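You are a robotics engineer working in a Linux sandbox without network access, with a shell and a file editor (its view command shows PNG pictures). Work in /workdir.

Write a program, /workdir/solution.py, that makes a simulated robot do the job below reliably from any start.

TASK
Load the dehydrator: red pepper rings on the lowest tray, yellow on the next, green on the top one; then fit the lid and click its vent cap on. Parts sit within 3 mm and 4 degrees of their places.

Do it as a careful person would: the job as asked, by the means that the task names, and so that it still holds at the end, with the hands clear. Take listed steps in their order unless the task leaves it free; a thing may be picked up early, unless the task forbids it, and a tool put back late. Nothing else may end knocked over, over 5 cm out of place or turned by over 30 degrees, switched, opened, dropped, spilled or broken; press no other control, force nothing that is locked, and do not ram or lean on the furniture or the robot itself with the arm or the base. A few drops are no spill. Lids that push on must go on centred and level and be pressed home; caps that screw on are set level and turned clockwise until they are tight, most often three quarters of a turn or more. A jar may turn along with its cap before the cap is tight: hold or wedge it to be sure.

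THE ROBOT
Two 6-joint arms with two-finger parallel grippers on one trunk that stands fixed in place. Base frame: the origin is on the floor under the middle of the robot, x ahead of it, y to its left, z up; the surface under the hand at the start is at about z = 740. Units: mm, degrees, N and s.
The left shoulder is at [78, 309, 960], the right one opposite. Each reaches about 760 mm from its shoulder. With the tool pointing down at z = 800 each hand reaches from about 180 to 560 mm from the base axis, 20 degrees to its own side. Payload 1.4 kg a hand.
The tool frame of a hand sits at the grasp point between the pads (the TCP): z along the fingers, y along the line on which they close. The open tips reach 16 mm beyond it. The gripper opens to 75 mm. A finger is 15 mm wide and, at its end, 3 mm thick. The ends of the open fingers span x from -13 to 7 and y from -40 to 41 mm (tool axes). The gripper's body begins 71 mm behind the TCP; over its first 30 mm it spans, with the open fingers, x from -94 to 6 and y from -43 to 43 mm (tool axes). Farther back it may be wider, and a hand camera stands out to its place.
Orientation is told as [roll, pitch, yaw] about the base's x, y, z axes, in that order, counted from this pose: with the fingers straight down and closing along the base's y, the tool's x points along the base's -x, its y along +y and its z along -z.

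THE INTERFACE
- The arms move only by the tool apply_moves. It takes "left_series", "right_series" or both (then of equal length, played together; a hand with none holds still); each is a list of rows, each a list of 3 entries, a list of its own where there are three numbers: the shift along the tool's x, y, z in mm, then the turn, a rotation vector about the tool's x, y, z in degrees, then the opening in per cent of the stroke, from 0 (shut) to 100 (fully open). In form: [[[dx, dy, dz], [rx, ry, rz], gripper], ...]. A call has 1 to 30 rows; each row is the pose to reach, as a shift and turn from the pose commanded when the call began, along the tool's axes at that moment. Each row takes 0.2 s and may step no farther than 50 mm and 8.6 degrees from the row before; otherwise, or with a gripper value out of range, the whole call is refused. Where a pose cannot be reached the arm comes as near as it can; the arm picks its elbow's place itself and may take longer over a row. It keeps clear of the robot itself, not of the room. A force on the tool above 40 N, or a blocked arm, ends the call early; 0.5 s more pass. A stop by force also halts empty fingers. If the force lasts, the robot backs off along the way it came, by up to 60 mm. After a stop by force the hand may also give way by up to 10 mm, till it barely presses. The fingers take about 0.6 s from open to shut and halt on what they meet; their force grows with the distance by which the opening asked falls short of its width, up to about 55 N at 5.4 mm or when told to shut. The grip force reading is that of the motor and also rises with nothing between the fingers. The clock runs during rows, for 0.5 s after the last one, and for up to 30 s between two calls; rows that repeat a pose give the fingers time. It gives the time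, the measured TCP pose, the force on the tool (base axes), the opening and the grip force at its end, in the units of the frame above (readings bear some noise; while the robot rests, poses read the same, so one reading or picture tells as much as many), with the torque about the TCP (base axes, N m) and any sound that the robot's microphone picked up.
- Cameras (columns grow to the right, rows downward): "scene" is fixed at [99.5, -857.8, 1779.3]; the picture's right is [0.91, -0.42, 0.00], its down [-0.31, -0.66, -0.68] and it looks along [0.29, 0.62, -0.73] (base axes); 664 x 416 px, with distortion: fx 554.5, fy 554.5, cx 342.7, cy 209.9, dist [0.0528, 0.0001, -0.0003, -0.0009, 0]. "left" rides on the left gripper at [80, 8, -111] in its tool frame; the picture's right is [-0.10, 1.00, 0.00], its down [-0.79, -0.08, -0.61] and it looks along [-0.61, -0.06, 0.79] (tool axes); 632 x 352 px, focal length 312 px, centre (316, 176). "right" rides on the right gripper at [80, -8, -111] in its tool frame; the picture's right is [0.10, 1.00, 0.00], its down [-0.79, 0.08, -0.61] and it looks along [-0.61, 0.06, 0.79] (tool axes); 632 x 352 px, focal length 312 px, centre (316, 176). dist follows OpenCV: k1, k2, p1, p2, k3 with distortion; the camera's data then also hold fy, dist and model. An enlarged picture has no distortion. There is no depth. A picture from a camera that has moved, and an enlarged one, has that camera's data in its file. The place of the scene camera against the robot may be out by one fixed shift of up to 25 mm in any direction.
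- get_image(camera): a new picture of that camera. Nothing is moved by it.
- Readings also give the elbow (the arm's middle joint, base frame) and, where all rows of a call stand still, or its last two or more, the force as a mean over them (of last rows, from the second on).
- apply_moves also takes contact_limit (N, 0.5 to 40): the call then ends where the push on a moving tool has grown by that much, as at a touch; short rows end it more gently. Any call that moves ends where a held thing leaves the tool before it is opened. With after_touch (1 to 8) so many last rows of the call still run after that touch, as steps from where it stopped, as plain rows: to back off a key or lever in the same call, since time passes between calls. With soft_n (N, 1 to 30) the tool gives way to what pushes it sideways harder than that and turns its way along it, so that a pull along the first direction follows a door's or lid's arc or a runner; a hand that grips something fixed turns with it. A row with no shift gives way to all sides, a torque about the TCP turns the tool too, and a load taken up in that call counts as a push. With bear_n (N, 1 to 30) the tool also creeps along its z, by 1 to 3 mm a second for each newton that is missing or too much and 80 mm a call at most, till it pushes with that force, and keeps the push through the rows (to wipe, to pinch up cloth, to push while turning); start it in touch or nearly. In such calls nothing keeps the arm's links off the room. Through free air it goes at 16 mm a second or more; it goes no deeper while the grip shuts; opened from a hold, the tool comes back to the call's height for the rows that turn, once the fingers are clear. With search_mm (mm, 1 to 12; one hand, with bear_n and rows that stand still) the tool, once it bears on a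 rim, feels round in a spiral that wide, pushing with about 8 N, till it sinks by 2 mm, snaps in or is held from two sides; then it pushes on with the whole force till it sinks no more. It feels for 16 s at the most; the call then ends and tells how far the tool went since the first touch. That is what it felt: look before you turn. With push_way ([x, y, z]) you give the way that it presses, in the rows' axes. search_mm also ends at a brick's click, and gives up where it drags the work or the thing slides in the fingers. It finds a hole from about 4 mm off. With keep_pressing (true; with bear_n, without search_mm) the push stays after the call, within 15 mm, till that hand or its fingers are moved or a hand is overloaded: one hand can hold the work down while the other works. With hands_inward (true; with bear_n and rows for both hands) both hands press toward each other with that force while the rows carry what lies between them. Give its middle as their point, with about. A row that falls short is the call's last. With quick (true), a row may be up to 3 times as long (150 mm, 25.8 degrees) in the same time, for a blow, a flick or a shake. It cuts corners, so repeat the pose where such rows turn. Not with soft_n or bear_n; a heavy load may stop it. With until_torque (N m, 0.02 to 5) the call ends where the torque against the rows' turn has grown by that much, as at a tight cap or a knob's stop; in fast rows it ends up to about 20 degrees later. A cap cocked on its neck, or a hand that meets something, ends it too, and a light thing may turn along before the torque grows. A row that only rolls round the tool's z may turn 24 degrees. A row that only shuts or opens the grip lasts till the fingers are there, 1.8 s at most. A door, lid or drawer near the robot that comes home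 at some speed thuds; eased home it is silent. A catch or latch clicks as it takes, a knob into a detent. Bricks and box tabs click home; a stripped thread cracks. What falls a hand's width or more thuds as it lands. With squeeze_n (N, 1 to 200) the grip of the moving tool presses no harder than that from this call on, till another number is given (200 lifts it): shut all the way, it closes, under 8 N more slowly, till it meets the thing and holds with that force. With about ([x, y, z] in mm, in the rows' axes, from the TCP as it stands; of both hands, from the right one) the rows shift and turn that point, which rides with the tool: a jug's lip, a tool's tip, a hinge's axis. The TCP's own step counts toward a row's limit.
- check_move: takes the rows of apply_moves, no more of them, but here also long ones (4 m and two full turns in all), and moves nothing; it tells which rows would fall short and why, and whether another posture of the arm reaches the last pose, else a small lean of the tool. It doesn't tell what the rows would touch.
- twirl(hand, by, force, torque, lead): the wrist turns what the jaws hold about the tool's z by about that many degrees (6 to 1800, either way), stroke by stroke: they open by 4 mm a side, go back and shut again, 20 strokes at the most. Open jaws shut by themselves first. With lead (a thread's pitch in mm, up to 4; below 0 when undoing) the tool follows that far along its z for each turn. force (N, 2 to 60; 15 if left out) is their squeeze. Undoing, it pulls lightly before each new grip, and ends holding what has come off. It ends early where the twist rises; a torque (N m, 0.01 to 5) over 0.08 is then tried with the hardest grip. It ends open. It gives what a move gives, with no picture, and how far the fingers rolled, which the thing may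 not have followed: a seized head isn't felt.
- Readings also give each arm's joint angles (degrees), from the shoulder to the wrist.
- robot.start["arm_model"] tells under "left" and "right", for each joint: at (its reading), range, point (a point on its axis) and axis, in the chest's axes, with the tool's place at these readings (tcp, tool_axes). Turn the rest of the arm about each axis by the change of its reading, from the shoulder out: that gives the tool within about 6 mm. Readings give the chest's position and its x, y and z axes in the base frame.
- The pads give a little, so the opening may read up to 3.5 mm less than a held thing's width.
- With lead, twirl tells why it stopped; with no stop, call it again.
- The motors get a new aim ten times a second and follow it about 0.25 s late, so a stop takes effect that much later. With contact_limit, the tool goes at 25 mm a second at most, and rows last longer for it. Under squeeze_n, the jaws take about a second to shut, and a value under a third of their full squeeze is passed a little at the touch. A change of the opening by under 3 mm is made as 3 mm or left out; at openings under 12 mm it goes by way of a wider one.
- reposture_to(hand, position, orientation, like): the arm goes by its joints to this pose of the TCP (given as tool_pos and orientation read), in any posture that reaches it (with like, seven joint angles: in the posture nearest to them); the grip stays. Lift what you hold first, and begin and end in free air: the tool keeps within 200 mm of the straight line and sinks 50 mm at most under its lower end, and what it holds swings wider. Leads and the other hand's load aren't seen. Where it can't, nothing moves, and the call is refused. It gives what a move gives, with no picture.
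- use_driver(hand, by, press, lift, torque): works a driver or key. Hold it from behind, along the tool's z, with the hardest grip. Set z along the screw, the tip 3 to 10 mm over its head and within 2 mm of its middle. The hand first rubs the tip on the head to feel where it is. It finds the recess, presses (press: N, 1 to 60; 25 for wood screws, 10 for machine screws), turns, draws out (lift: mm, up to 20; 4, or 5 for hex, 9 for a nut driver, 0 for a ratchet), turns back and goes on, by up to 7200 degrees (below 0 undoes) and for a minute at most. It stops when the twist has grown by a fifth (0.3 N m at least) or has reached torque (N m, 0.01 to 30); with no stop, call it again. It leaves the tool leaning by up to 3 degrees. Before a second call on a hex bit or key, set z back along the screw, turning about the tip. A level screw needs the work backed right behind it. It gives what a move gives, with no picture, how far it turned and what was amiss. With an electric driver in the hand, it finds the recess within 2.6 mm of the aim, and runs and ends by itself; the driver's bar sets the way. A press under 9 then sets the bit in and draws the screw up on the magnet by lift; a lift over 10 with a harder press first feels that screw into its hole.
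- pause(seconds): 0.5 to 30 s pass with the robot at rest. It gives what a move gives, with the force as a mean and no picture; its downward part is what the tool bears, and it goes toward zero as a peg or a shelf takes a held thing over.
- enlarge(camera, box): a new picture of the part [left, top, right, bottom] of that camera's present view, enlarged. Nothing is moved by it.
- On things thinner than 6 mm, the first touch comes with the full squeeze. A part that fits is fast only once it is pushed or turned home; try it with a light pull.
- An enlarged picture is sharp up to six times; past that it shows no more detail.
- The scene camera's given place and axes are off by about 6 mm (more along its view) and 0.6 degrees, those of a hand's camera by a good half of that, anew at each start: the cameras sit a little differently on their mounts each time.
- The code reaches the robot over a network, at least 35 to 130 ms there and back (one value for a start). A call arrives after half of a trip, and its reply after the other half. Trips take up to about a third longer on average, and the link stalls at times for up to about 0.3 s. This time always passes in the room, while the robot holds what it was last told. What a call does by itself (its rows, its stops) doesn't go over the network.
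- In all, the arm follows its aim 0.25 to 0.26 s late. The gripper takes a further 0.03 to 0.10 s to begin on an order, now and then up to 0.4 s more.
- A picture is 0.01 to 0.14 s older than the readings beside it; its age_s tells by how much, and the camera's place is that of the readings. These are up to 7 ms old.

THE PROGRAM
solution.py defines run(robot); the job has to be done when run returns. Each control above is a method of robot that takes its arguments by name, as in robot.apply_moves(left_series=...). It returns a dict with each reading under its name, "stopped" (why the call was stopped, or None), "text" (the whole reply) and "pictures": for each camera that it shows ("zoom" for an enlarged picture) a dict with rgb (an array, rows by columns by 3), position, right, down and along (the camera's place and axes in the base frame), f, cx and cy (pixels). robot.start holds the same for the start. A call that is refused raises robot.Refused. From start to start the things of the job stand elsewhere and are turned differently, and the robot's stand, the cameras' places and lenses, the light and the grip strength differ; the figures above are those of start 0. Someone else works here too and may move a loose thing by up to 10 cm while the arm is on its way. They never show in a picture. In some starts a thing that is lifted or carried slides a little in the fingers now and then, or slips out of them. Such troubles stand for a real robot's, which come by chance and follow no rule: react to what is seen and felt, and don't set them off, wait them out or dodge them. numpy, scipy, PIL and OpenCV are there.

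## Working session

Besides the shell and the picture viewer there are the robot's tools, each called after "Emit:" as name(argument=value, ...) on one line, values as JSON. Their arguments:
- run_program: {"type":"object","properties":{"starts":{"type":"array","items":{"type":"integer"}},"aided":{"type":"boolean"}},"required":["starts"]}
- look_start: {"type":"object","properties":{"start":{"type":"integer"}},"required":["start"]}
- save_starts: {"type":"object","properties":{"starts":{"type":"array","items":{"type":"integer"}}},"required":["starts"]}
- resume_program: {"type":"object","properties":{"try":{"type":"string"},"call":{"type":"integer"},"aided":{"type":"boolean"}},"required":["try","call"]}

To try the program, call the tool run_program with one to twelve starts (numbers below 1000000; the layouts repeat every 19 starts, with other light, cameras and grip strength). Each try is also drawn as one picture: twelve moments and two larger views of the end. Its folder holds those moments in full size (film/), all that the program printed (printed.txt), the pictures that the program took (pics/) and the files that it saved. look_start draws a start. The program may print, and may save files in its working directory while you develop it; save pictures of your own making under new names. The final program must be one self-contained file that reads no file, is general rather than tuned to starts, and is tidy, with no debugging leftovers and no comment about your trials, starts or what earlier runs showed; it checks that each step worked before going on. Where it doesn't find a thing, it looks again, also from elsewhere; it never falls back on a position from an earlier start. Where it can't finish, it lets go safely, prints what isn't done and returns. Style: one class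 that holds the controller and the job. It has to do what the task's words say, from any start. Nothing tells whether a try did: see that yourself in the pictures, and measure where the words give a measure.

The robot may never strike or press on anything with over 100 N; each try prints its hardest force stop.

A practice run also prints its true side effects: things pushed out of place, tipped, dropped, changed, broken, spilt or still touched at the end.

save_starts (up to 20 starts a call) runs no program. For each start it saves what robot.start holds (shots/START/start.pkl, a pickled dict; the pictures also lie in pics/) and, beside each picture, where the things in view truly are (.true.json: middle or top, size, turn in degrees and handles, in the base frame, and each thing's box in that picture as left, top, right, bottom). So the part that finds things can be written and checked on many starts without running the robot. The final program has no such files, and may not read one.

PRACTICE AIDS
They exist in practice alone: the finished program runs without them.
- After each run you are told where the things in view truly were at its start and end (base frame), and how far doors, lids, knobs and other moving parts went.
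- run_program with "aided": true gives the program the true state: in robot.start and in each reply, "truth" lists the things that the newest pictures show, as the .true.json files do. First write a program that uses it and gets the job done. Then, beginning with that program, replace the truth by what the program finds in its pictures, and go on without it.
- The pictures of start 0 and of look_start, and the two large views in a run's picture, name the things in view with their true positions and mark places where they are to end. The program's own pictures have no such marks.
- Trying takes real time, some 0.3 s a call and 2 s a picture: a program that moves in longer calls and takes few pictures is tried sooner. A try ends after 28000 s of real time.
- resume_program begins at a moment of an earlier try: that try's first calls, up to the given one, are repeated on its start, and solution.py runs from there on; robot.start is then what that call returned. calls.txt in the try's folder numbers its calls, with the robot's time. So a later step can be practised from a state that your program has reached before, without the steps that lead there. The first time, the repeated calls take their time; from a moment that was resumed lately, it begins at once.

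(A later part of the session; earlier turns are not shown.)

View /workdir/dev/m1.png

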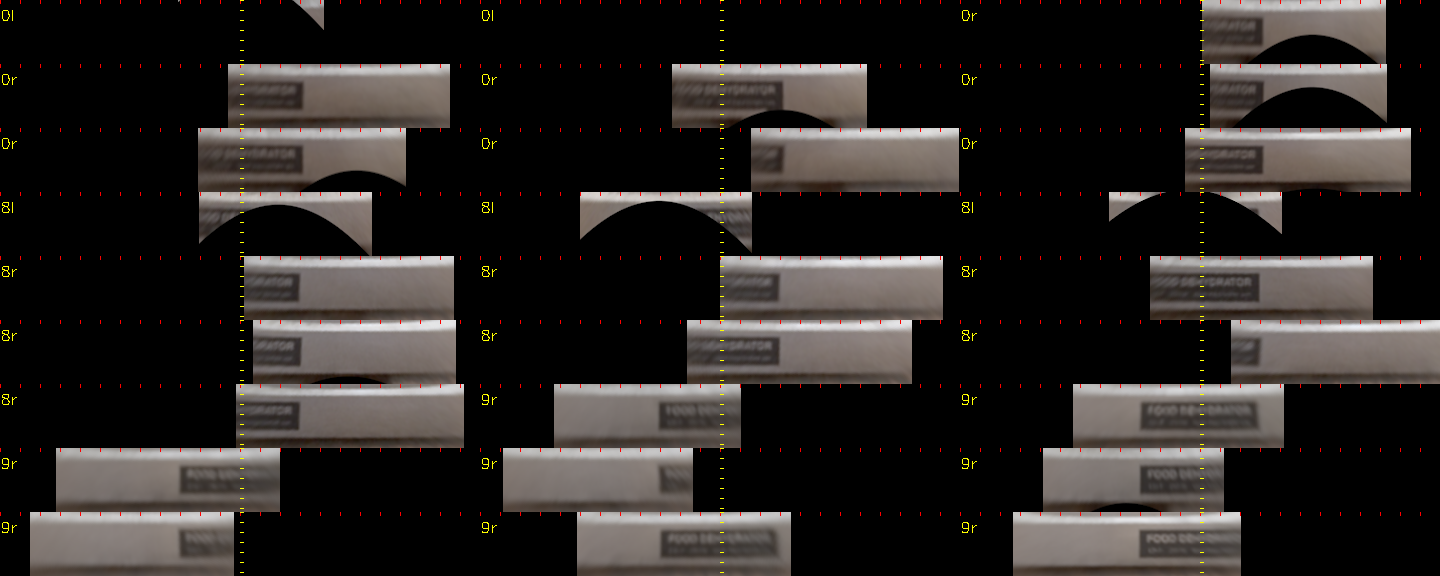

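```bash
cd /workdir; ls -la . src dev | head -100; cat mk.sh; wc -l src/*.py
```

```text
.:
total 84
drwxr-xr-x  9 agent agent  4096 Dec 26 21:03 .
drwxr-xr-x 22 root  root   4096 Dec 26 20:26 ..
drwxr-xr-x  2 agent agent  4096 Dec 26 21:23 __pycache__
drwxr-xr-x  2 agent agent  4096 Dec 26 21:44 dev
-rwxr-xr-x  1 agent agent   221 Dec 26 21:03 mk.sh
drwxr-xr-x  2 agent agent  4096 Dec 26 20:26 pics
drwxr-xr-x 20 agent agent  4096 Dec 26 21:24 runs
drwxr-xr-x 21 agent agent  4096 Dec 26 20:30 shots
-rw-r--r--  1 agent agent 40999 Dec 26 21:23 solution.py
drwxr-xr-x  2 agent agent  4096 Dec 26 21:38 src
drwxr-xr-x  3 agent agent  4096 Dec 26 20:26 start0

dev:
total 10028
drwxr-xr-x 2 agent agent    4096 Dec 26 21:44 .
drwxr-xr-x 9 agent agent    4096 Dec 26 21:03 ..
-rw-r--r-- 1 agent agent    2336 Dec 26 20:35 base.py
-rw-r--r-- 1 agent agent  143324 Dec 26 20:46 basefits.pkl
-rw-r--r-- 1 agent agent  357528 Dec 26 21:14 bf2.pkl
-rw-r--r-- 1 agent agent    2529 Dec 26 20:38 card.py
-rw-r--r-- 1 agent agent  369713 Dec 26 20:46 d_0_left.png
-rw-r--r-- 1 agent agent  313271 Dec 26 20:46 d_0_right.png
-rw-r--r-- 1 agent agent  395174 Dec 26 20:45 d_18_left.png
-rw-r--r-- 1 agent agent  329285 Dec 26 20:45 d_18_right.png
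-rw-r--r-- 1 agent agent  305346 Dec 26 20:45 d_5_left.png
-rw-r--r-- 1 agent agent  370809 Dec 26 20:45 d_5_right.png
-rw-r--r-- 1 agent agent  384676 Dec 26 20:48 d_b0.png
-rw-r--r-- 1 agent agent  403858 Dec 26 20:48 d_b1.png
-rw-r--r-- 1 agent agent  396107 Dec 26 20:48 d_b2.png
-rw-r--r-- 1 agent agent  398663 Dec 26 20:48 d_b3.png
-rw-r--r-- 1 agent agent  398966 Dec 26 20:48 d_b4.png
-rw-r--r-- 1 agent agent  383255 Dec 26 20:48 d_b5.png
-rw-r--r-- 1 agent agent  376993 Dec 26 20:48 d_b6.png
-rw-r--r-- 1 agent agent  380551 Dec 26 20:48 d_b7.png
-rw-r--r-- 1 agent agent  261192 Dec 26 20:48 d_l0.png
-rw-r--r-- 1 agent agent  260768 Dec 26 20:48 d_l1.png
-rw-r--r-- 1 agent agent  401791 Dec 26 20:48 d_t0.png
-rw-r--r-- 1 agent agent  404876 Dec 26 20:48 d_t1.png
-rw-r--r-- 1 agent agent  387167 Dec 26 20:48 d_t2.png
-rw-r--r-- 1 agent agent  374694 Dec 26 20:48 d_t3.png
-rw-r--r-- 1 agent agent    1937 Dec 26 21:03 dbg.py
-rw-r--r-- 1 agent agent     760 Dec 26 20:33 e1.py
-rw-r--r-- 1 agent agent    1567 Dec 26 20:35 e2.py
-rw-r--r-- 1 agent agent    1084 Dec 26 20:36 e3.py
-rw-r--r-- 1 agent agent    1429 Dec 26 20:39 e4.py
-rw-r--r-- 1 agent agent    1452 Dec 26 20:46 e5.py
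-rw-r--r-- 1 agent agent    1571 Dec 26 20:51 e6.py
-rw-r--r-- 1 agent agent     913 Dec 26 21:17 err010.pkl
-rw-r--r-- 1 agent agent     808 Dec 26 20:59 k1.py
-rw-r--r-- 1 agent agent    1462 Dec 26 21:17 k10.py
-rw-r--r-- 1 agent agent    1629 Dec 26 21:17 k11.py
-rw-r--r-- 1 agent agent    1430 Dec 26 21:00 k2.py
-rw-r--r-- 1 agent agent    1194 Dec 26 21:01 k3.py
-rw-r--r-- 1 agent agent    1667 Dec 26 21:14 k4.py
-rw-r--r-- 1 agent agent    1093 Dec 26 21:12 k5.py
-rw-r--r-- 1 agent agent    1254 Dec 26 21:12 k6.py
-rw-r--r-- 1 agent agent     794 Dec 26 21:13 k7.py
-rw-r--r-- 1 agent agent    2673 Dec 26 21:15 k8.py
-rw-r--r-- 1 agent agent    1347 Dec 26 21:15 k9.py
-rw-r--r-- 1 agent agent    1371 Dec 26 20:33 kin.py
-rw-r--r-- 1 agent agent  111298 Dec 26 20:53 lay.png
-rw-r--r-- 1 agent agent    1289 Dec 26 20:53 lay.py
-rw-r--r-- 1 agent agent  300915 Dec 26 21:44 m1.png
-rw-r--r-- 1 agent agent 1784987 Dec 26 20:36 m2.png
-rw-r--r-- 1 agent agent     623 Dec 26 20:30 mont.py
-rw-r--r-- 1 agent agent    1967 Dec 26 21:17 off.py
-rw-r--r-- 1 agent agent    1837 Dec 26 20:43 prof.py
-rw-r--r-- 1 agent agent     525 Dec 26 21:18 q1.py
-rw-r--r-- 1 agent agent    1708 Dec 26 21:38 q10.py
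-rw-r--r-- 1 agent agent    1098 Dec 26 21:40 q11.py
-rw-r--r-- 1 agent agent     897 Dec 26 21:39 q12.py
-rw-r--r-- 1 agent agent     929 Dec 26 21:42 q13.py
-rw-r--r-- 1 agent agent    1248 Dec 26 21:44 q14.py
-rw-r--r-- 1 agent agent     676 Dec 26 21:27 q2.py
-rw-r--r-- 1 agent agent     416 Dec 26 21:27 q3.py
-rw-r--r-- 1 agent agent     241 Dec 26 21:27 q4.py
-rw-r--r-- 1 agent agent     958 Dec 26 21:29 q5.py
-rw-r--r-- 1 agent agent    1749 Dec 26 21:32 q6.py
-rw-r--r-- 1 agent agent     833 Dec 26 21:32 q7.py
-rw-r--r-- 1 agent agent    1293 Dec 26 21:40 q8.py
-rw-r--r-- 1 agent agent     465 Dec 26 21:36 q9.py
-rw-r--r-- 1 agent agent     443 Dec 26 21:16 rep.py
-rw-r--r-- 1 agent agent     996 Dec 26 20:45 t1.py
-rw-r--r-- 1 agent agent    1698 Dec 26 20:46 t2.py
-rw-r--r-- 1 agent agent    4156 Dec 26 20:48 t3.py
-rw-r--r-- 1 agent agent    1321 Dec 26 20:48 t4.py
-rw-r--r-- 1 agent agent    1914 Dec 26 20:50 t5.py
-rw-r--r-- 1 agent agent     636 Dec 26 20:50 t6.py
-rw-r--r-- 1 agent agent    4636 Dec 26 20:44 vis0.py
-rw-r--r-- 1 agent agent    2405 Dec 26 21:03 x1.py
-rw-r--r-- 1 agent agent     944 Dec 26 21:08 x2.py
-rw-r--r-- 1 agent agent    1227 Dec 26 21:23 x3.py

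src:
total 92
drwxr-xr-x 2 agent agent  4096 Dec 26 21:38 .
drwxr-xr-x 9 agent agent  4096 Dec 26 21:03 ..
-rw-r--r-- 1 agent agent  4458 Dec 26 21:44 a_head.py
#!/bin/bash
# usage: mk.sh [experiment]
cd /workdir; cat src/[a-y]_*.py > solution.py
if [ -n "$1" ]; then cat dev/dbg.py dev/$1.py >> solution.py; else cat src/z_*.py >> solution.py; fi
python3 -m py_compile solution.py
   86 src/a_head.py
   13 src/b_0init.py
   70 src/b_kin.py
  241 src/c_see.py
  123 src/c_see2.py
  114 src/d_move.py
   98 src/e_0plan.py
   42 src/e_cal.py
   29 src/e_cal2.py
   90 src/f_track.py
   81 src/g_grip.py
  987 total
```

```bash
cd /workdir; cat src/a_head.py src/b_0init.py src/b_kin.py
```

```text
"""Loads a food dehydrator: three trays of pepper rings, the lid and its vent cap.

Lengths are in mm and angles in radians. A pose is a position and a rotation matrix in the robot's
base frame; the position of a thing is the middle of its top. "True" poses and joint angles are the
readings corrected by the calibration that the program makes from its own pictures.
"""
import itertools
from types import SimpleNamespace as Record

import cv2
import numpy as np
from scipy.optimize import least_squares
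from scipy.spatial.transform import Rotation

DEG = np.pi / 180
UP = np.array([0.0, 0.0, 1.0])
DOWN = np.diag([-1.0, 1.0, -1.0])

# The arms. Joints: turn, shoulder, elbow bend, wrist pitch, wrist side tilt, roll.
SHOULDER_OUT, SHOULDER_Z, UPPER_ARM, FOREARM, WRIST_LINK = 20.0, 960.0, 264.0, 252.24, 74.0
WRIST_TO_TCP = np.array([44.0, 0.0, 166.3])
JOINT_LOW = np.array([-140, -85, 8, -250, -85, -116]) * DEG
JOINT_HIGH = np.array([140, 115, 158, -80, 85, 116]) * DEG
LEAST_BEND = 17 * DEG
BACKLASH = np.array([0.15, 0.07, 0.02, 0.04, 0.1, 0.14]) * DEG
FRICTION_BAND = np.array([[-0.4, -1.3, -1.0, -0.75, -0.65, -0.8], [0.4, 1.75, 1.1, 0.85, 0.65, 0.85]]) * DEG
JERK = np.array([0.07, 0.15, 0.2, 0.13, 0.08, 0.09]) * DEG
PLATFORM_X, PLATFORM_Z = 165.0, 850.0
STROKE = 75.0
FINGERTIP = np.array([6.0, STROKE / 2, 16.0])
# What calibration finds: joint offsets, the camera's shift and turn and three sags.
ERROR_SPREAD = np.r_[[2.5 * DEG] * 6, [4.0] * 3, [0.35 * DEG] * 3, [0.8 * DEG] * 3]

# The things.
TABLE_Z, BOARD_Z, CARD_HALF_WIDTH = 740.0, 750.0, 225.0
COLOURS = ('red', 'yellow', 'green')
COUNT = dict(base=1, tray=3, red=4, yellow=4, green=4, lid=1, cap=1)
HEIGHT = dict(base=62.0, tray=34.0, red=16.0, yellow=16.0, green=16.0, lid=39.0, cap=18.0)
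RADIUS = dict(base=106.0, tray=100.0, red=28.0, yellow=28.0, green=28.0, lid=100.0, cap=22.0)
SYMMETRY = dict(base=90 * DEG, tray=10 * DEG, red=90 * DEG, yellow=90 * DEG, green=90 * DEG, lid=10 * DEG, cap=45 * DEG)
LOOSE = ('tray', *COLOURS, 'lid', 'cap')
# How each kind is held: the opening to take it with, how deep the fingertips reach below its top,
# the squeeze in N and the most that the fingers may lean when it is put in its place.
RING_GRIP = Record(opening=72.0, depth=12.5, squeeze=6, most_tilt=35 * DEG, step=15 * DEG)
GRIPS = dict(red=RING_GRIP, yellow=RING_GRIP, green=RING_GRIP,
             tray=Record(opening=56.0, depth=26.0, squeeze=30, most_tilt=30 * DEG, step=10 * DEG),
             lid=Record(opening=56.0, depth=16.0, squeeze=30, most_tilt=25 * DEG, step=10 * DEG),
             cap=Record(opening=62.0, depth=14.0, squeeze=25, most_tilt=15 * DEG, step=15 * DEG))
WIDTH = dict(tray=34.0, red=53.0, yellow=53.0, green=53.0, lid=34.0, cap=43.0)
TILTS = np.arange(-10, 56, 5) * DEG
HOVER = 40.0
LEAST_VOTES = dict(tray=0.3, lid=0.4)
LEAST_MATCH = dict(base=0.6, tray=0.6, red=0.45, yellow=0.45, green=0.45, lid=0.55, cap=0.6)
TRAY_PITCH, GRID_DEPTH, RING_PLACE = 26.0, 30.1, 55.0

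# A pepper ring's outer and inner edge as (radius at the four notches, bulge of the lobes).
RING_EDGES = ((24.4, 3.4), (19.85, 2.9))

# Circular edges as (radius, height, side): side is +1 where the bright side is the outer one.
RIM = [(100.1, 0, -1), (96.85, 0, 1)]
CIRCLES = dict(
    base=RIM + [(12 + 9 * k + 4 * j, -8.8, 2 * j - 1) for k in range(9) for j in (0, 1)],
    tray=RIM + [(17.1, -7.7, -1), (12.85, -7.7, 1)]
    + [(27 + 10.5 * k + 1.13 * j, -GRID_DEPTH, -j) for k in range(6) for j in (-1, 1)],
    lid=[(17.2, 0, -1), (12.9, 0, 1), (100, -29, -1)],
    cap=[(21.0, 0, 0)])

# The room that things take, as hollow cylinders (inner radius, outer radius, top).
SOLIDS = dict(tray=[(92, 100, 0), (0, 17.2, -7.7), (0, 100, -GRID_DEPTH)], lid=[(0, 17.3, 0), (0, 100, -29)])

# Views for calibration as (distance, turn, tilt, side tilt), and patches of the table to search.
CALIBRATION_VIEWS = dict(
    left=[(350, 0, 0, 0), (330, 50, 10, 0), (340, 25, 25, 0), (260, 0, -10, 0), (340, -25, 25, 0), (330, -50, 10, 0),
          (260, 0, 5, 20), (260, 0, 5, -20), (300, 0, 30, 0)],
    right=[(400, 0, 10, 0), (420, 25, 15, 0), (480, 0, 30, 0), (420, -25, 15, 0), (350, 0, 20, 0), (450, 0, 20, 15),
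           (450, 0, 20, -15), (400, 0, 40, 0)])
PATCHES = np.array([(x, y, BOARD_Z) for y in (620, 300, 0, -280) for x in (300, 480, 660)])


class Trouble(Exception):
    """A step that cannot be done."""


class DehydratorJob:
    """The controller of both arms, and the job."""

    def __init__(self, robot):
        self.robot = robot
        self.left, self.right = self.arms = [
            Record(name=name, axis=np.array([60.0, y, 0.0]), q=None, command=None, grip=STROKE, held=None, sights=[],
                   slack=np.zeros(6), band=FRICTION_BAND.copy(), errors=0 * ERROR_SPREAD, tips=None, shift=np.zeros(3), white=np.ones(3, 'f4'))
            for name, y in (('left', 300.0), ('right', -300.0))]
        self.read(robot.start)
        for arm in self.arms:
            arm.camera = self.lens(arm, robot.start['pictures'][arm.name])
        self.outlines = {kind: self.outline(kind) for kind in COUNT}
        self.things, self.stack = [], []
        self.base = self.board = self.card_foot = None

    # ---------------------------------------------------------------- geometry

    @staticmethod
    def turn(axis, angle):
        """Rotation matrices about a coordinate axis (0, 1 or 2), for any array of angles."""
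        angle = np.asarray(angle, float)
        i, j = (axis + 1) % 3, (axis + 2) % 3
        rot = np.zeros(angle.shape + (3, 3))
        rot[..., axis, axis] = 1
        rot[..., i, i] = rot[..., j, j] = np.cos(angle)
        rot[..., j, i] = np.sin(angle)
        rot[..., i, j] = -np.sin(angle)
        return rot

    @staticmethod
    def matrix(vector):
        return Rotation.from_rotvec(vector).as_matrix()

    @staticmethod
    def vector(rot):
        return Rotation.from_matrix(rot).as_rotvec()

    @staticmethod
    def wrap(angle, period=2 * np.pi):
        return (angle + period / 2) % period - period / 2

    @staticmethod
    def gap(a, b):
        """Distance in plan view."""
        return np.linalg.norm(np.asarray(a)[..., :2] - np.asarray(b)[..., :2], axis=-1)

    @staticmethod
    def heading(vector):
        return np.arctan2(vector[..., 1], vector[..., 0])

    @staticmethod
    def lean(rot):
        return np.arccos(np.clip(rot[2, 2], -1, 1))

    def level(self, rot):
        """The rotation that is left when the lean is taken out."""
        return self.turn(2, np.arctan2(rot[1, 0] - rot[0, 1], rot[0, 0] + rot[1, 1]))

    def tool_axes(self, heading, tilt):
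        """The fingers point down, leaning by tilt toward heading, and close across it."""
        return self.turn(2, heading) @ self.turn(1, -np.asarray(tilt)) @ DOWN

    def forward(self, arm, q):
        """Tool poses for joint angles."""
        fore, pitch = q[..., 1] + q[..., 2], q[..., 1:4].sum(-1)
        out = SHOULDER_OUT + UPPER_ARM * np.sin(q[..., 1]) + FOREARM * np.sin(fore) - WRIST_LINK * np.sin(pitch)
        z = SHOULDER_Z + UPPER_ARM * np.cos(q[..., 1]) + FOREARM * np.cos(fore) - WRIST_LINK * np.cos(pitch)
        wrist = arm.axis + np.stack([out * np.cos(q[..., 0]), out * np.sin(q[..., 0]), z], -1)
        rot = self.turn(2, q[..., 0]) @ self.turn(1, pitch) @ self.turn(0, q[..., 4]) @ self.turn(2, q[..., 5]) @ DOWN
        return wrist + rot @ WRIST_TO_TCP, rot

    def inverse(self, arm, pos, rot, least_bend=0.0):
        """Joint angles for tool poses; a pose out of reach gets the least bend of the elbow."""
        wrist = pos - rot @ WRIST_TO_TCP - arm.axis
        turn = self.heading(wrist)
        m = self.turn(2, -turn) @ rot @ DOWN
        pitch = np.arctan2(m[..., 0, 2], m[..., 2, 2])
        out = np.hypot(wrist[..., 0], wrist[..., 1]) + WRIST_LINK * np.sin(pitch) - SHOULDER_OUT
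        up = wrist[..., 2] + WRIST_LINK * np.cos(pitch) - SHOULDER_Z
        bend = np.arccos(np.clip((out ** 2 + up ** 2 - UPPER_ARM ** 2 - FOREARM ** 2) / (2 * UPPER_ARM * FOREARM),
                                 -1, np.cos(least_bend)))
        shoulder = np.arctan2(out, up) - np.arctan2(FOREARM * np.sin(bend), UPPER_ARM + FOREARM * np.cos(bend))
        side, roll = -np.arcsin(np.clip(m[..., 1, 2], -1, 1)), np.arctan2(m[..., 1, 0], m[..., 1, 1])
        return np.stack([turn, shoulder, bend, pitch - shoulder - bend, side, roll], -1)
```

```bash
cd /workdir; cat src/c_see.py src/c_see2.py
```

```text
    # ---------------------------------------------------------------- pictures

    def look(self, arm, at=None, radius=0.0):
        """A picture of the hand's camera, enlarged about a point if one is given."""
        box = None if at is None else self.zoom_box(arm, at, radius)
        reply = self.robot.enlarge(camera=arm.name, box=box) if box else self.robot.get_image(camera=arm.name)
        self.read(reply)
        return self.view_of(arm, reply['pictures']['zoom' if box else arm.name])

    def zoom_box(self, arm, at, radius):
        view = self.place_camera(Record(arm=arm, q=arm.q, slack=arm.slack, **vars(arm.camera)))
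        height, width = arm.camera.shape
        around = np.linspace(0, 2 * np.pi, 16)
        pixels = self.project(view, at + radius * np.c_[np.cos(around), np.sin(around), 0 * around])
        size = np.array([width, height]) * max(1 / 6, (np.ptp(pixels, axis=0) / (width, height)).max())
        if size[0] > 0.85 * width:
            return None
        corner = np.clip((pixels.min(0) + pixels.max(0) - size) / 2, 0, (width, height) - size)
        return [int(v) for v in (*corner, *(corner + size))]

    def lens(self, arm, picture):
        """A camera's data, with its place told in the tool's frame."""
        pos, rot = self.forward(arm, arm.q)
        left, _, right = np.linalg.svd(np.array([picture['right'], picture['down'], picture['along']]).T)
        return Record(mount=rot.T @ (picture['position'] + arm.shift - pos), axes=rot.T @ left @ right, f=picture['f'],
                      centre=np.array([picture['cx'], picture['cy']]) - 0.5, shape=picture['rgb'].shape[:2])

    def view_of(self, arm, picture):
        view = Record(arm=arm, q=arm.q, slack=arm.slack, opening=arm.opening, **vars(self.lens(arm, picture)))
        view.rgb = cv2.GaussianBlur(picture['rgb'].astype('f4'), (0, 0), 0.7) * arm.white
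        view.grey = view.rgb.mean(2)
        self.place_camera(view)
        view.free = np.ones(view.shape, 'f4')
        for part in self.gripper_parts(view.opening, 2.0 if arm.sights else 6.0):
            cv2.fillConvexPoly(view.free, cv2.convexHull(self.project(view, view.tcp + part @ view.tool.T).astype('i4')), 0)
        return view

    def place_camera(self, view, errors=None):
        """Gives the view the true poses of its tool and camera."""
        errors = view.arm.errors if errors is None else errors
        view.tcp, view.tool = self.forward(view.arm, view.q + self.bias(errors, view.q) - BACKLASH * view.slack)
        view.pos = view.tcp + view.tool @ (view.mount + errors[6:9])
        view.rot = view.tool @ self.matrix(errors[9:12]) @ view.axes
        return view

    @staticmethod
    def gripper_parts(opening, margin):
        """Corner points, in the tool's frame, of convex pieces that cover the gripper."""
        half = opening / 2
        parts = [[(x, y, z) for x in (-94, 6 + margin) for y in (-half - 30, half + 30) for z in (margin - 71, -100)]]
        cuts = [(16 + margin, -6, 3), (-10, -22, 6), (-35, -48, 17), (-68, -94, 35)]
        for side, upper in itertools.product((-1, 1), range(3)):
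            parts.append([(x, side * y, z) for z, back, thick in cuts[upper:upper + 2]
                          for x in (back - margin, 6 + margin) for y in (half - margin, half + thick + margin)])
        return [np.array(part, float) for part in parts]

    @staticmethod
    def project(view, points):
        local = (points - view.pos) @ view.rot
        return local[..., :2] / np.maximum(local[..., 2:], 5) * view.f + view.centre

    @staticmethod
    def sample(image, pixels):
        grid = pixels.reshape(-1, pixels.shape[-2], 2).astype('f4')
        return cv2.remap(image, grid, None, cv2.INTER_LINEAR).reshape(pixels.shape[:-1] + image.shape[2:])

    def plan_view(self, view, image, centre, half, step):
        """The picture as seen from above at the height of centre, and which of its cells are in sight."""
        line = np.arange(-half, half + step / 2, step)
        cells = centre + np.stack([*np.meshgrid(line, line), np.zeros((len(line),) * 2)], -1)
        pixels = np.clip(self.project(view, cells), -99, 9999)
        return self.sample(image, pixels), self.sample(view.free, pixels) > 0.99, cells

    # ---------------------------------------------------------------- fitting outlines to pictures

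    def outline(self, kind):
        """Edge points of a thing as rows of position, outward normal and bright side (0: either)."""
        rows = []
        if kind in COLOURS:
            angle = np.arange(2.5, 360, 5) * DEG
            for notch, bulge in RING_EDGES:
                radius, rise = notch + bulge * abs(np.sin(2 * angle)), 2 * bulge * np.cos(2 * angle) * np.sign(np.sin(2 * angle))
                facing = angle - np.arctan2(rise, radius)
                rows.append(np.c_[radius * np.cos(angle), radius * np.sin(angle), 0 * angle,
                                  np.cos(facing), np.sin(facing), 0 * angle, 0 * angle])
        for radius, z, side in CIRCLES.get(kind, ()):
            angle = np.linspace(0, 2 * np.pi, int(np.clip(1.5 * radius, 40, 120)), endpoint=False)
            normal = np.c_[np.cos(angle), np.sin(angle), 0 * angle]
            rows.append(np.c_[radius * normal + z * UP, normal, side + 0 * angle])
        if kind == 'cap':
            slot = np.array([(x, y, 0, 0, y, 0, 0) for x in (7.5, 11, 14.5) for y in (-1, 1)], float)
            rows += [np.c_[slot[:, :3] @ rot, slot[:, 3:6] @ rot, slot[:, 6]] for rot in self.turn(2, np.arange(8) * 45 * DEG)]
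        return np.vstack(rows)

    def in_sight(self, view, thing, points):
        """Which edge points are not behind the thing's own wall or hub."""
        eye = (view.pos - thing.pos) @ thing.rot
        seen = np.ones(len(points), bool)
        if thing.kind in ('base', 'tray'):
            at_rim = points[:, :2] - points[:, 2:3] / (eye[2] - points[:, 2:3]) * (eye[:2] - points[:, :2])
            seen &= (np.hypot(*at_rim.T) < 95) | (points[:, 2] > -1)
        if thing.kind == 'tray':
            for z in (-8, -16, -24):
                at_hub = points[:, :2] + (z - points[:, 2:3]) / (eye[2] - points[:, 2:3]) * (eye[:2] - points[:, :2])
                seen &= (np.hypot(*at_hub.T) > 19) | (points[:, 2] > -9)
        return points[seen]

    def slope(self, view, pixels, across, side):
        """How strongly the picture changes across an edge, in the sense that the edge should have."""
        if side.any():
            return (self.sample(view.grey, pixels + 0.6 * across) - self.sample(view.grey, pixels - 0.6 * across)) * side
        ahead, behind = self.sample(view.rgb, pixels + 0.6 * across), self.sample(view.rgb, pixels - 0.6 * across)
        return 130 * np.linalg.norm((ahead - behind) / (ahead + behind + 50), axis=-1)

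    def edge_frame(self, view, pos, rot, points):
        """Pixels of edge points, unit vectors across the edges, and pixels per mm along these."""
        place = pos[..., None, :] + points[:, :3] @ np.swapaxes(rot, -1, -2)
        normal = points[:, 3:6] @ np.swapaxes(rot, -1, -2)
        pixels = self.project(view, place)
        across = (self.project(view, place + np.cross(normal, rot[..., None, :, 2])) - pixels)[..., ::-1] * (1, -1)
        across /= np.linalg.norm(across, axis=-1, keepdims=True) + 1e-9
        scale = ((self.project(view, place + normal) - pixels) * across).sum(-1)
        return pixels, across * np.sign(scale)[..., None], abs(scale)

    def find_edges(self, view, thing, points, reach):
        """The best edge within reach (mm) of each point; tells which were in view and which were found."""
        pixels, across, scale = self.edge_frame(view, thing.pos, thing.rot, points)
        window = np.maximum(reach * scale, 1.5)[:, None]
        steps = np.linspace(-1, 1, 2 * int(np.clip(2 * window.max(), 4, 30)) + 1) * (window + 0.5)
        line = np.clip(pixels[:, None] + steps[..., None] * across[:, None], -99, 9999)
        slope = self.slope(view, line, across[:, None], points[:, 6:])
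        seen = self.sample(view.free, line).min(1) > 0.99
        best = np.clip((slope * np.exp(-0.5 * (steps / window) ** 2)).argmax(1), 1, steps.shape[1] - 2)
        row = np.arange(len(points))
        before, peak, after = (slope[row, best + k] for k in (-1, 0, 1))
        curve = np.minimum(before - 2 * peak + after, -1e-6)
        shift = steps[row, best] + np.clip(0.5 * (before - after) / curve, -1, 1) * (steps[:, 1] - steps[:, 0])
        return pixels + shift[:, None] * across, across, seen, seen & (peak > 1.5) & (curve < -1e-5)

    def best_pose(self, view, thing, shifts, turns, within=np.inf):
        """The thing moved by that shift and turn (of two equally long lists) which meets the most edges."""
        points = self.in_sight(view, thing, self.outlines[thing.kind])
        points = points[np.hypot(points[:, 0], points[:, 1]) < within]
        points = points[::1 + len(points) // 250]
        pos, rot = thing.pos + shifts, self.matrix(turns) @ thing.rot
        pixels, across, _ = self.edge_frame(view, pos, rot, points)
        pixels = np.clip(pixels, -99, 9999)
        best = (np.tanh(self.slope(view, pixels, across, points[:, 6]) / 20) * self.sample(view.free, pixels)).sum(1).argmax()
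        return Record(kind=thing.kind, pos=pos[best], rot=rot[best])

    def fit(self, view, start, reaches, prior=None, spread=(30, 10 * DEG)):
        """Fits a thing's outline to the picture, keeping its height and lean near the prior's by spread.

        The result tells the share of the edge points in view that fit, and the share in view."""
        prior = prior or start
        thing = Record(kind=start.kind, pos=start.pos, rot=start.rot, match=0.0, shown=0.0)
        stiffness = np.diag(1 / np.array([50, 50, spread[0], spread[1], spread[1], 1 if start.kind in COLOURS + ('cap',) else 1e-3]) ** 2)
        for reach in reaches:
            points = self.in_sight(view, thing, self.outlines[thing.kind])
            found, across, seen, good = self.find_edges(view, thing, points, reach)
            if good.sum() < 15:
                thing.match = 0.0
                return thing
            found, across, local = found[good], across[good], points[good, :3]
            pixel = max(1.0, view.f / view.arm.camera.f) ** 0.5
            for _ in range(4):
                lever = local @ thing.rot.T
                pixels = self.project(view, thing.pos + lever)
                miss = ((pixels - found) * across).sum(1)
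                moves = np.stack([((self.project(view, thing.pos + lever + 0.1 * axis) - pixels) * across).sum(1) * 10
                                  for axis in np.eye(3)], 1)
                moves = np.c_[moves, np.cross(lever, moves)]
                noise = max(1.5 * np.median(abs(miss)), 0.3 * pixel)
                weight = min(1.0, 30 / len(miss)) / (noise ** 2 + miss ** 2)
                offset = np.r_[thing.pos - prior.pos, self.vector(thing.rot @ prior.rot.T)]
                step = -np.linalg.solve(moves.T @ (moves * weight[:, None]) + stiffness,
                                        moves.T @ (weight * miss) + stiffness @ offset)
                thing.pos, thing.rot = thing.pos + step[:3], self.matrix(step[3:]) @ thing.rot
            thing.match, thing.shown = (abs(miss) < 0.7 * pixel).sum() / seen.sum(), seen.mean()
        return thing

    @staticmethod
    def peaks(score, count, apart):
        score = score.copy()
        for _ in range(count):
            row, column = np.unravel_index(score.argmax(), score.shape)
            yield row, column, score[row, column]
            cv2.circle(score, (int(column), int(row)), int(apart), -1e9, -1)

    def round_centres(self, view, centre, half, inner, outer, count):
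        """Places about which the edges between two radii run in circles."""
        step = 1.0 if outer < 30 else 1.5
        plan, seen, cells = self.plan_view(view, view.grey, centre, half + outer, step)
        plan = np.log(cv2.GaussianBlur(plan, (0, 0), 0.7) + 25)
        edge = cv2.Sobel(plan, -1, 1, 0) + 1j * cv2.Sobel(plan, -1, 0, 1)
        edge = edge ** 2 / (abs(edge) ** 2 + 0.04) * cv2.erode(seen.astype('u1'), np.ones((5, 5)))
        line = np.arange(-int(outer / step), int(outer / step) + 1) * step
        ray = line[None] + 1j * line[:, None]
        kernel = ray ** 2 / (abs(ray) + 0.1) ** 3 * (abs(ray) >= inner) * (abs(ray) <= outer)
        score = cv2.filter2D(edge.real, -1, kernel.real) + cv2.filter2D(edge.imag, -1, kernel.imag)
        score[self.gap(cells, centre) > half] = -1e9
        return [cells[row, column] for row, column, _ in self.peaks(score, count, 2 * outer / 3 / step)]

    def follow_circles(self, view, middle):
        """Refines the middle and lean of the base's deck so that the edges on it run in circles."""
        rows, columns = np.nonzero(cv2.erode(view.free, np.ones((5, 5))))
        slope = np.stack([cv2.Scharr(view.grey, -1, *order)[rows, columns] for order in ((1, 0), (0, 1))], 1)
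        pixels, strength = np.c_[columns, rows] - view.centre, np.linalg.norm(slope, axis=1) + 1e-6
        rays = np.c_[pixels, np.full(len(rows), view.f)] @ view.rot.T
        planes = np.c_[slope, -(slope * pixels).sum(1) / view.f] @ view.rot.T

        def spokes(x, chosen):
            centre, normal = middle + (x[0], x[1], 0), self.matrix([x[2], x[3], 0])[:, 2]
            depth = (centre - view.pos) @ normal / np.minimum(rays[chosen] @ normal, -1e-3)
            return view.pos + rays[chosen] * depth[:, None] - centre, np.cross(planes[chosen], normal)

        def misses(x, chosen):
            spoke, tangent = spokes(x, chosen)
            return (spoke * tangent).sum(1) / np.linalg.norm(spoke, axis=1) / np.linalg.norm(tangent, axis=1)

        x, strong = np.zeros(4), np.flatnonzero(strength > 100)
        for tolerance in (0.3, 0.1, 0.04):
            near = strong[abs(np.linalg.norm(spokes(x, strong)[0], axis=1) - 48) < 36]
            if len(near) < 200:
                break
            near = near[strength[near] > np.median(strength[near])]
            x = least_squares(misses, x, args=(near[::1 + len(near) // 800],), loss='cauchy', f_scale=tolerance,
                              bounds=([-60, -60, -0.25, -0.25], [60, 60, 0.25, 0.25]), x_scale=[1, 1, 0.01, 0.01], max_nfev=15).x
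        return middle + (x[0], x[1], 0), self.matrix([x[2], x[3], 0])

    def find_base(self, view, centre, half):
        """The base by the rings on its deck; works with a camera that is not yet calibrated."""
        for middle in self.round_centres(view, centre - 8.8 * UP, half, 24, 84, 3):
            middle, rot = self.follow_circles(view, middle)
            shifts = (middle - view.pos) * np.linspace(-0.2, 0.2, 61)[:, None]
            guess = self.best_pose(view, Record(kind='base', pos=middle + 8.8 * rot[:, 2], rot=rot), shifts, 0 * shifts)
            base = self.fit(view, guess, (3, 3, 2, 1.5))
            if base.match > 0.75 and base.shown > 0.4:
                return base
        return None


    # ---------------------------------------------------------------- finding things

    def locate(self, view, thing, reach, spread=(30, 10 * DEG), turns=(0.0,)):
        """Fits the thing within reach (mm) of where it is thought to be, trying the given turns about its axis."""
        step = max(1.0, 0.9 * np.linalg.norm(thing.pos - view.pos) / view.arm.camera.f)
        line = np.arange(-(reach // step), reach // step + 1) * step
        grid = np.array([cell for cell in itertools.product(line, line, turns) if np.hypot(*cell[:2]) <= reach + step / 2])
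        guess = self.best_pose(view, thing, grid * (1, 1, 0), np.outer(grid[:, 2], thing.rot[:, 2]))
        return self.fit(view, guess, (2.5, 1.5, 1.2, 1), thing, spread)

    def spots(self, view, image, centre, half, inside, outside, least):
        """Places where the image is higher between the radii inside than in nearly all parts of the band outside."""
        step = inside[1] / 12
        plan, seen, cells = self.plan_view(view, image, centre, half + outside[1], step)
        line = np.arange(-int(outside[1] / step), int(outside[1] / step) + 1) * step
        ray = line[None] + 1j * line[:, None]

        def means(band):
            for sector in range(6):
                kernel = (abs(ray) >= band[0]) & (abs(ray) <= band[1]) & (np.angle(ray) // (60 * DEG) % 6 == sector)
                total, share = (cv2.filter2D(part.astype('f4'), -1, kernel / kernel.sum()) for part in (plan * seen, seen))
                yield np.where(share > 0.3, total / np.maximum(share, 0.3), np.nan)

        within, around = np.sort(list(means(inside)), axis=0), -np.sort(-np.array(list(means(outside))), axis=0)
        score = np.nan_to_num(within[:5].mean(0) - around[1:5].mean(0)) * (self.gap(cells, centre) < half)
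        return [cells[row, column] for row, column, value in self.peaks(score, 14, 1.5 * inside[1] / step) if value > least]

    def circle_votes(self, view, kind, centre, half, least):
        """Places at the height of centre where the picture has the edges of this kind of thing."""
        step, outline, image = 1.5, self.outlines[kind], np.log(view.grey + 15)
        levels, score = np.unique(outline[:, 2]), 0
        for z in levels:
            plan, seen, cells = self.plan_view(view, image, centre + z * UP, half + 100, step)
            edge = np.array([cv2.Sobel(plan, -1, *order) for order in ((1, 0), (0, 1))]) * cv2.erode(seen.astype('u1'), np.ones((3, 3)))
            edge /= np.hypot(*edge) + 0.5
            points = outline[outline[:, 2] == z]
            for axis in (0, 1):
                kernel = np.zeros((141, 141), 'f4')
                np.add.at(kernel, tuple(70 + np.round(points[:, 1::-1] / step).astype(int).T), points[:, 3 + axis] * points[:, 6])
                score += cv2.filter2D(edge[axis], -1, kernel / len(points) / len(levels), borderType=cv2.BORDER_CONSTANT)
        score *= self.gap(cells, centre) < half
        return [np.r_[cells[row, column, :2], centre[2]] for row, column, value in self.peaks(score, 4, 100 / step) if value > least]

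    @staticmethod
    def tints(view):
        """How much each pixel looks like a pepper, like something grey and like the cutting board (0 to 1)."""
        red, green, blue = np.log(view.rgb + 6).transpose(2, 0, 1)
        pepper = np.max([(red - green - 0.55) / 0.4, (green - blue - 0.65) / 0.5, (green - np.maximum(red, blue)) / 0.12], 0)
        grey = np.exp(-(np.maximum(red - blue, 0) / 0.3) ** 2)
        return Record(pepper=np.clip(pepper, 0, 1), grey=grey, board=np.clip((2 * green - red - blue) / 0.12, 0, 1))

    def ring_colour(self, view, ring):
        outer, inner = self.outlines[ring.kind][:144, :3].reshape(2, -1, 3)
        pixels = self.project(view, ring.pos + (outer + inner) / 2 @ ring.rot.T)
        colours = self.sample(view.rgb, pixels)[self.sample(view.free, pixels) > 0.99] + 2
        colours = np.maximum(colours - colours[:, 2:] / 2, 1)
        return COLOURS[np.searchsorted((0.45, 1.0), np.median(colours[:, 1] / colours[:, 0]))]

    def find_ring(self, view, middle):
        """The ring whose wall is seen about that point; it may lean on the board's edge or on something else."""
        found, turns = [], np.arange(-45, 45, 10) * DEG
        near = np.linalg.norm(middle - view.pos) < 300
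        for lean in [0 * UP, *self.turn(2, np.arange(6) * 60 * DEG)[:, 0] * 17 * DEG]:
            ring = Record(kind='red', pos=middle + 8 * self.matrix(lean)[:, 2], rot=self.matrix(lean))
            found.append(self.locate(view, ring, 7, (8, 8 * DEG) if near else (1, DEG), turns))
            if found[0].match > 0.75 or not near:
                break
        return max(found, key=lambda ring: ring.match - 0.2 * self.lean(ring.rot))

    def is_print(self, view, tints, middle):
        """A ring with white all around it that lies in no tray is one of the card's drawings."""
        pixels = self.project(view, middle + 0.42 * self.outlines['base'][:120, :3])
        around = self.sample(tints.grey, pixels)[self.sample(view.free, pixels) > 0.99]
        return (around > 0.6).sum() > 0.6 * len(around) and all(
            self.gap(thing.pos, middle) > 95 for thing in self.things if thing.kind in ('base', 'tray', 'lid'))

    def turn_to_spokes(self, view, tray):
        """Gives a tray the turn of its 36 spokes."""
        angle = np.arange(360) * DEG
        points = np.vstack([np.c_[radius * np.cos(angle), radius * np.sin(angle), np.full(360, -GRID_DEPTH), angle] for radius in (53, 64, 74)])
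        points = self.in_sight(view, tray, points)
        pixels = self.project(view, tray.pos + points[:, :3] @ tray.rot.T)
        seen = self.sample(view.free, pixels) > 0.99
        light = np.log(self.sample(view.grey, pixels)[seen] + 10)
        tray.rot = tray.rot @ self.turn(2, np.angle((light - light.mean()) @ np.exp(36j * points[seen, 3])) / 36)

    def front_of_base(self, views):
        """The heading of the dark label on the base's wall."""
        angle, total, count = np.arange(720) * DEG / 2, 0, 1e-6
        ring = RADIUS['base'] * np.c_[np.cos(angle), np.sin(angle), 0 * angle]
        for view, middle in views:
            label, wall = (self.project(view, middle + ring + np.array(depths)[:, None, None] * UP) for depths in LABEL_DEPTHS)
            eye = view.pos - middle - ring
            facing = np.maximum((eye * ring).sum(1) / np.linalg.norm(eye, axis=1) / RADIUS['base'] - 0.25, 0)
            weight = facing * (self.sample(view.free, np.vstack([label, wall])).min(0) > 0.99)
            dark = 1 - self.sample(view.grey, label).mean(0) / (self.sample(view.grey, wall).mean(0) + 1)
            total, count = total + weight * (np.clip(dark / 0.4, 0, 1) - 0.5), count + weight
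        box = abs(self.wrap(angle[:, None] - angle)) < LABEL_HALF_ANGLE
        return angle[(box @ (total / (count + 0.02))).argmax()]

    def on_floor(self, view, point, height):
        """The point moved along the line of sight to that height over what it stands on."""
        return point + (point - view.pos) * (self.floor(point) + height - point[2]) / (point[2] - view.pos[2])

    def discover(self, view, centre, half, kinds):
        """All things of these kinds that the picture shows within half of centre, a point of the floor."""
        found, tints = [], self.tints(view)
        if set(kinds) & set(COLOURS):
            for middle in self.spots(view, tints.pepper, centre + 10 * UP, half, (18, 28), (37, 44), 0.25):
                if not self.is_print(view, tints, middle):
                    ring = self.find_ring(view, middle - 2 * UP if centre[2] > BOARD_Z else self.on_floor(view, middle, 8))
                    ring.kind = ring.shown > 0.3 and self.ring_colour(view, ring)
                    found.append(ring)
        if 'cap' in kinds:
            for middle in self.spots(view, tints.grey, centre + 12 * UP, half, (0, 18), (32, 40), 0.3):
                cap = Record(kind='cap', pos=self.on_floor(view, middle, 13) + 5 * UP, rot=np.eye(3))
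                found.append(self.locate(view, cap, 8, (3, 2 * DEG), np.arange(0, 45, 7.5) * DEG))
        for kind in {'tray', 'lid'} & set(kinds):
            for top in self.circle_votes(view, kind, centre + HEIGHT[kind] * UP, half, LEAST_VOTES[kind]):
                found.append(self.locate(view, Record(kind=kind, pos=self.on_floor(view, top, HEIGHT[kind]), rot=np.eye(3)), 5, (8, 3 * DEG)))
        return [thing for thing in found if thing.kind in kinds and thing.match > LEAST_MATCH[thing.kind] and thing.shown > 0.5]
```

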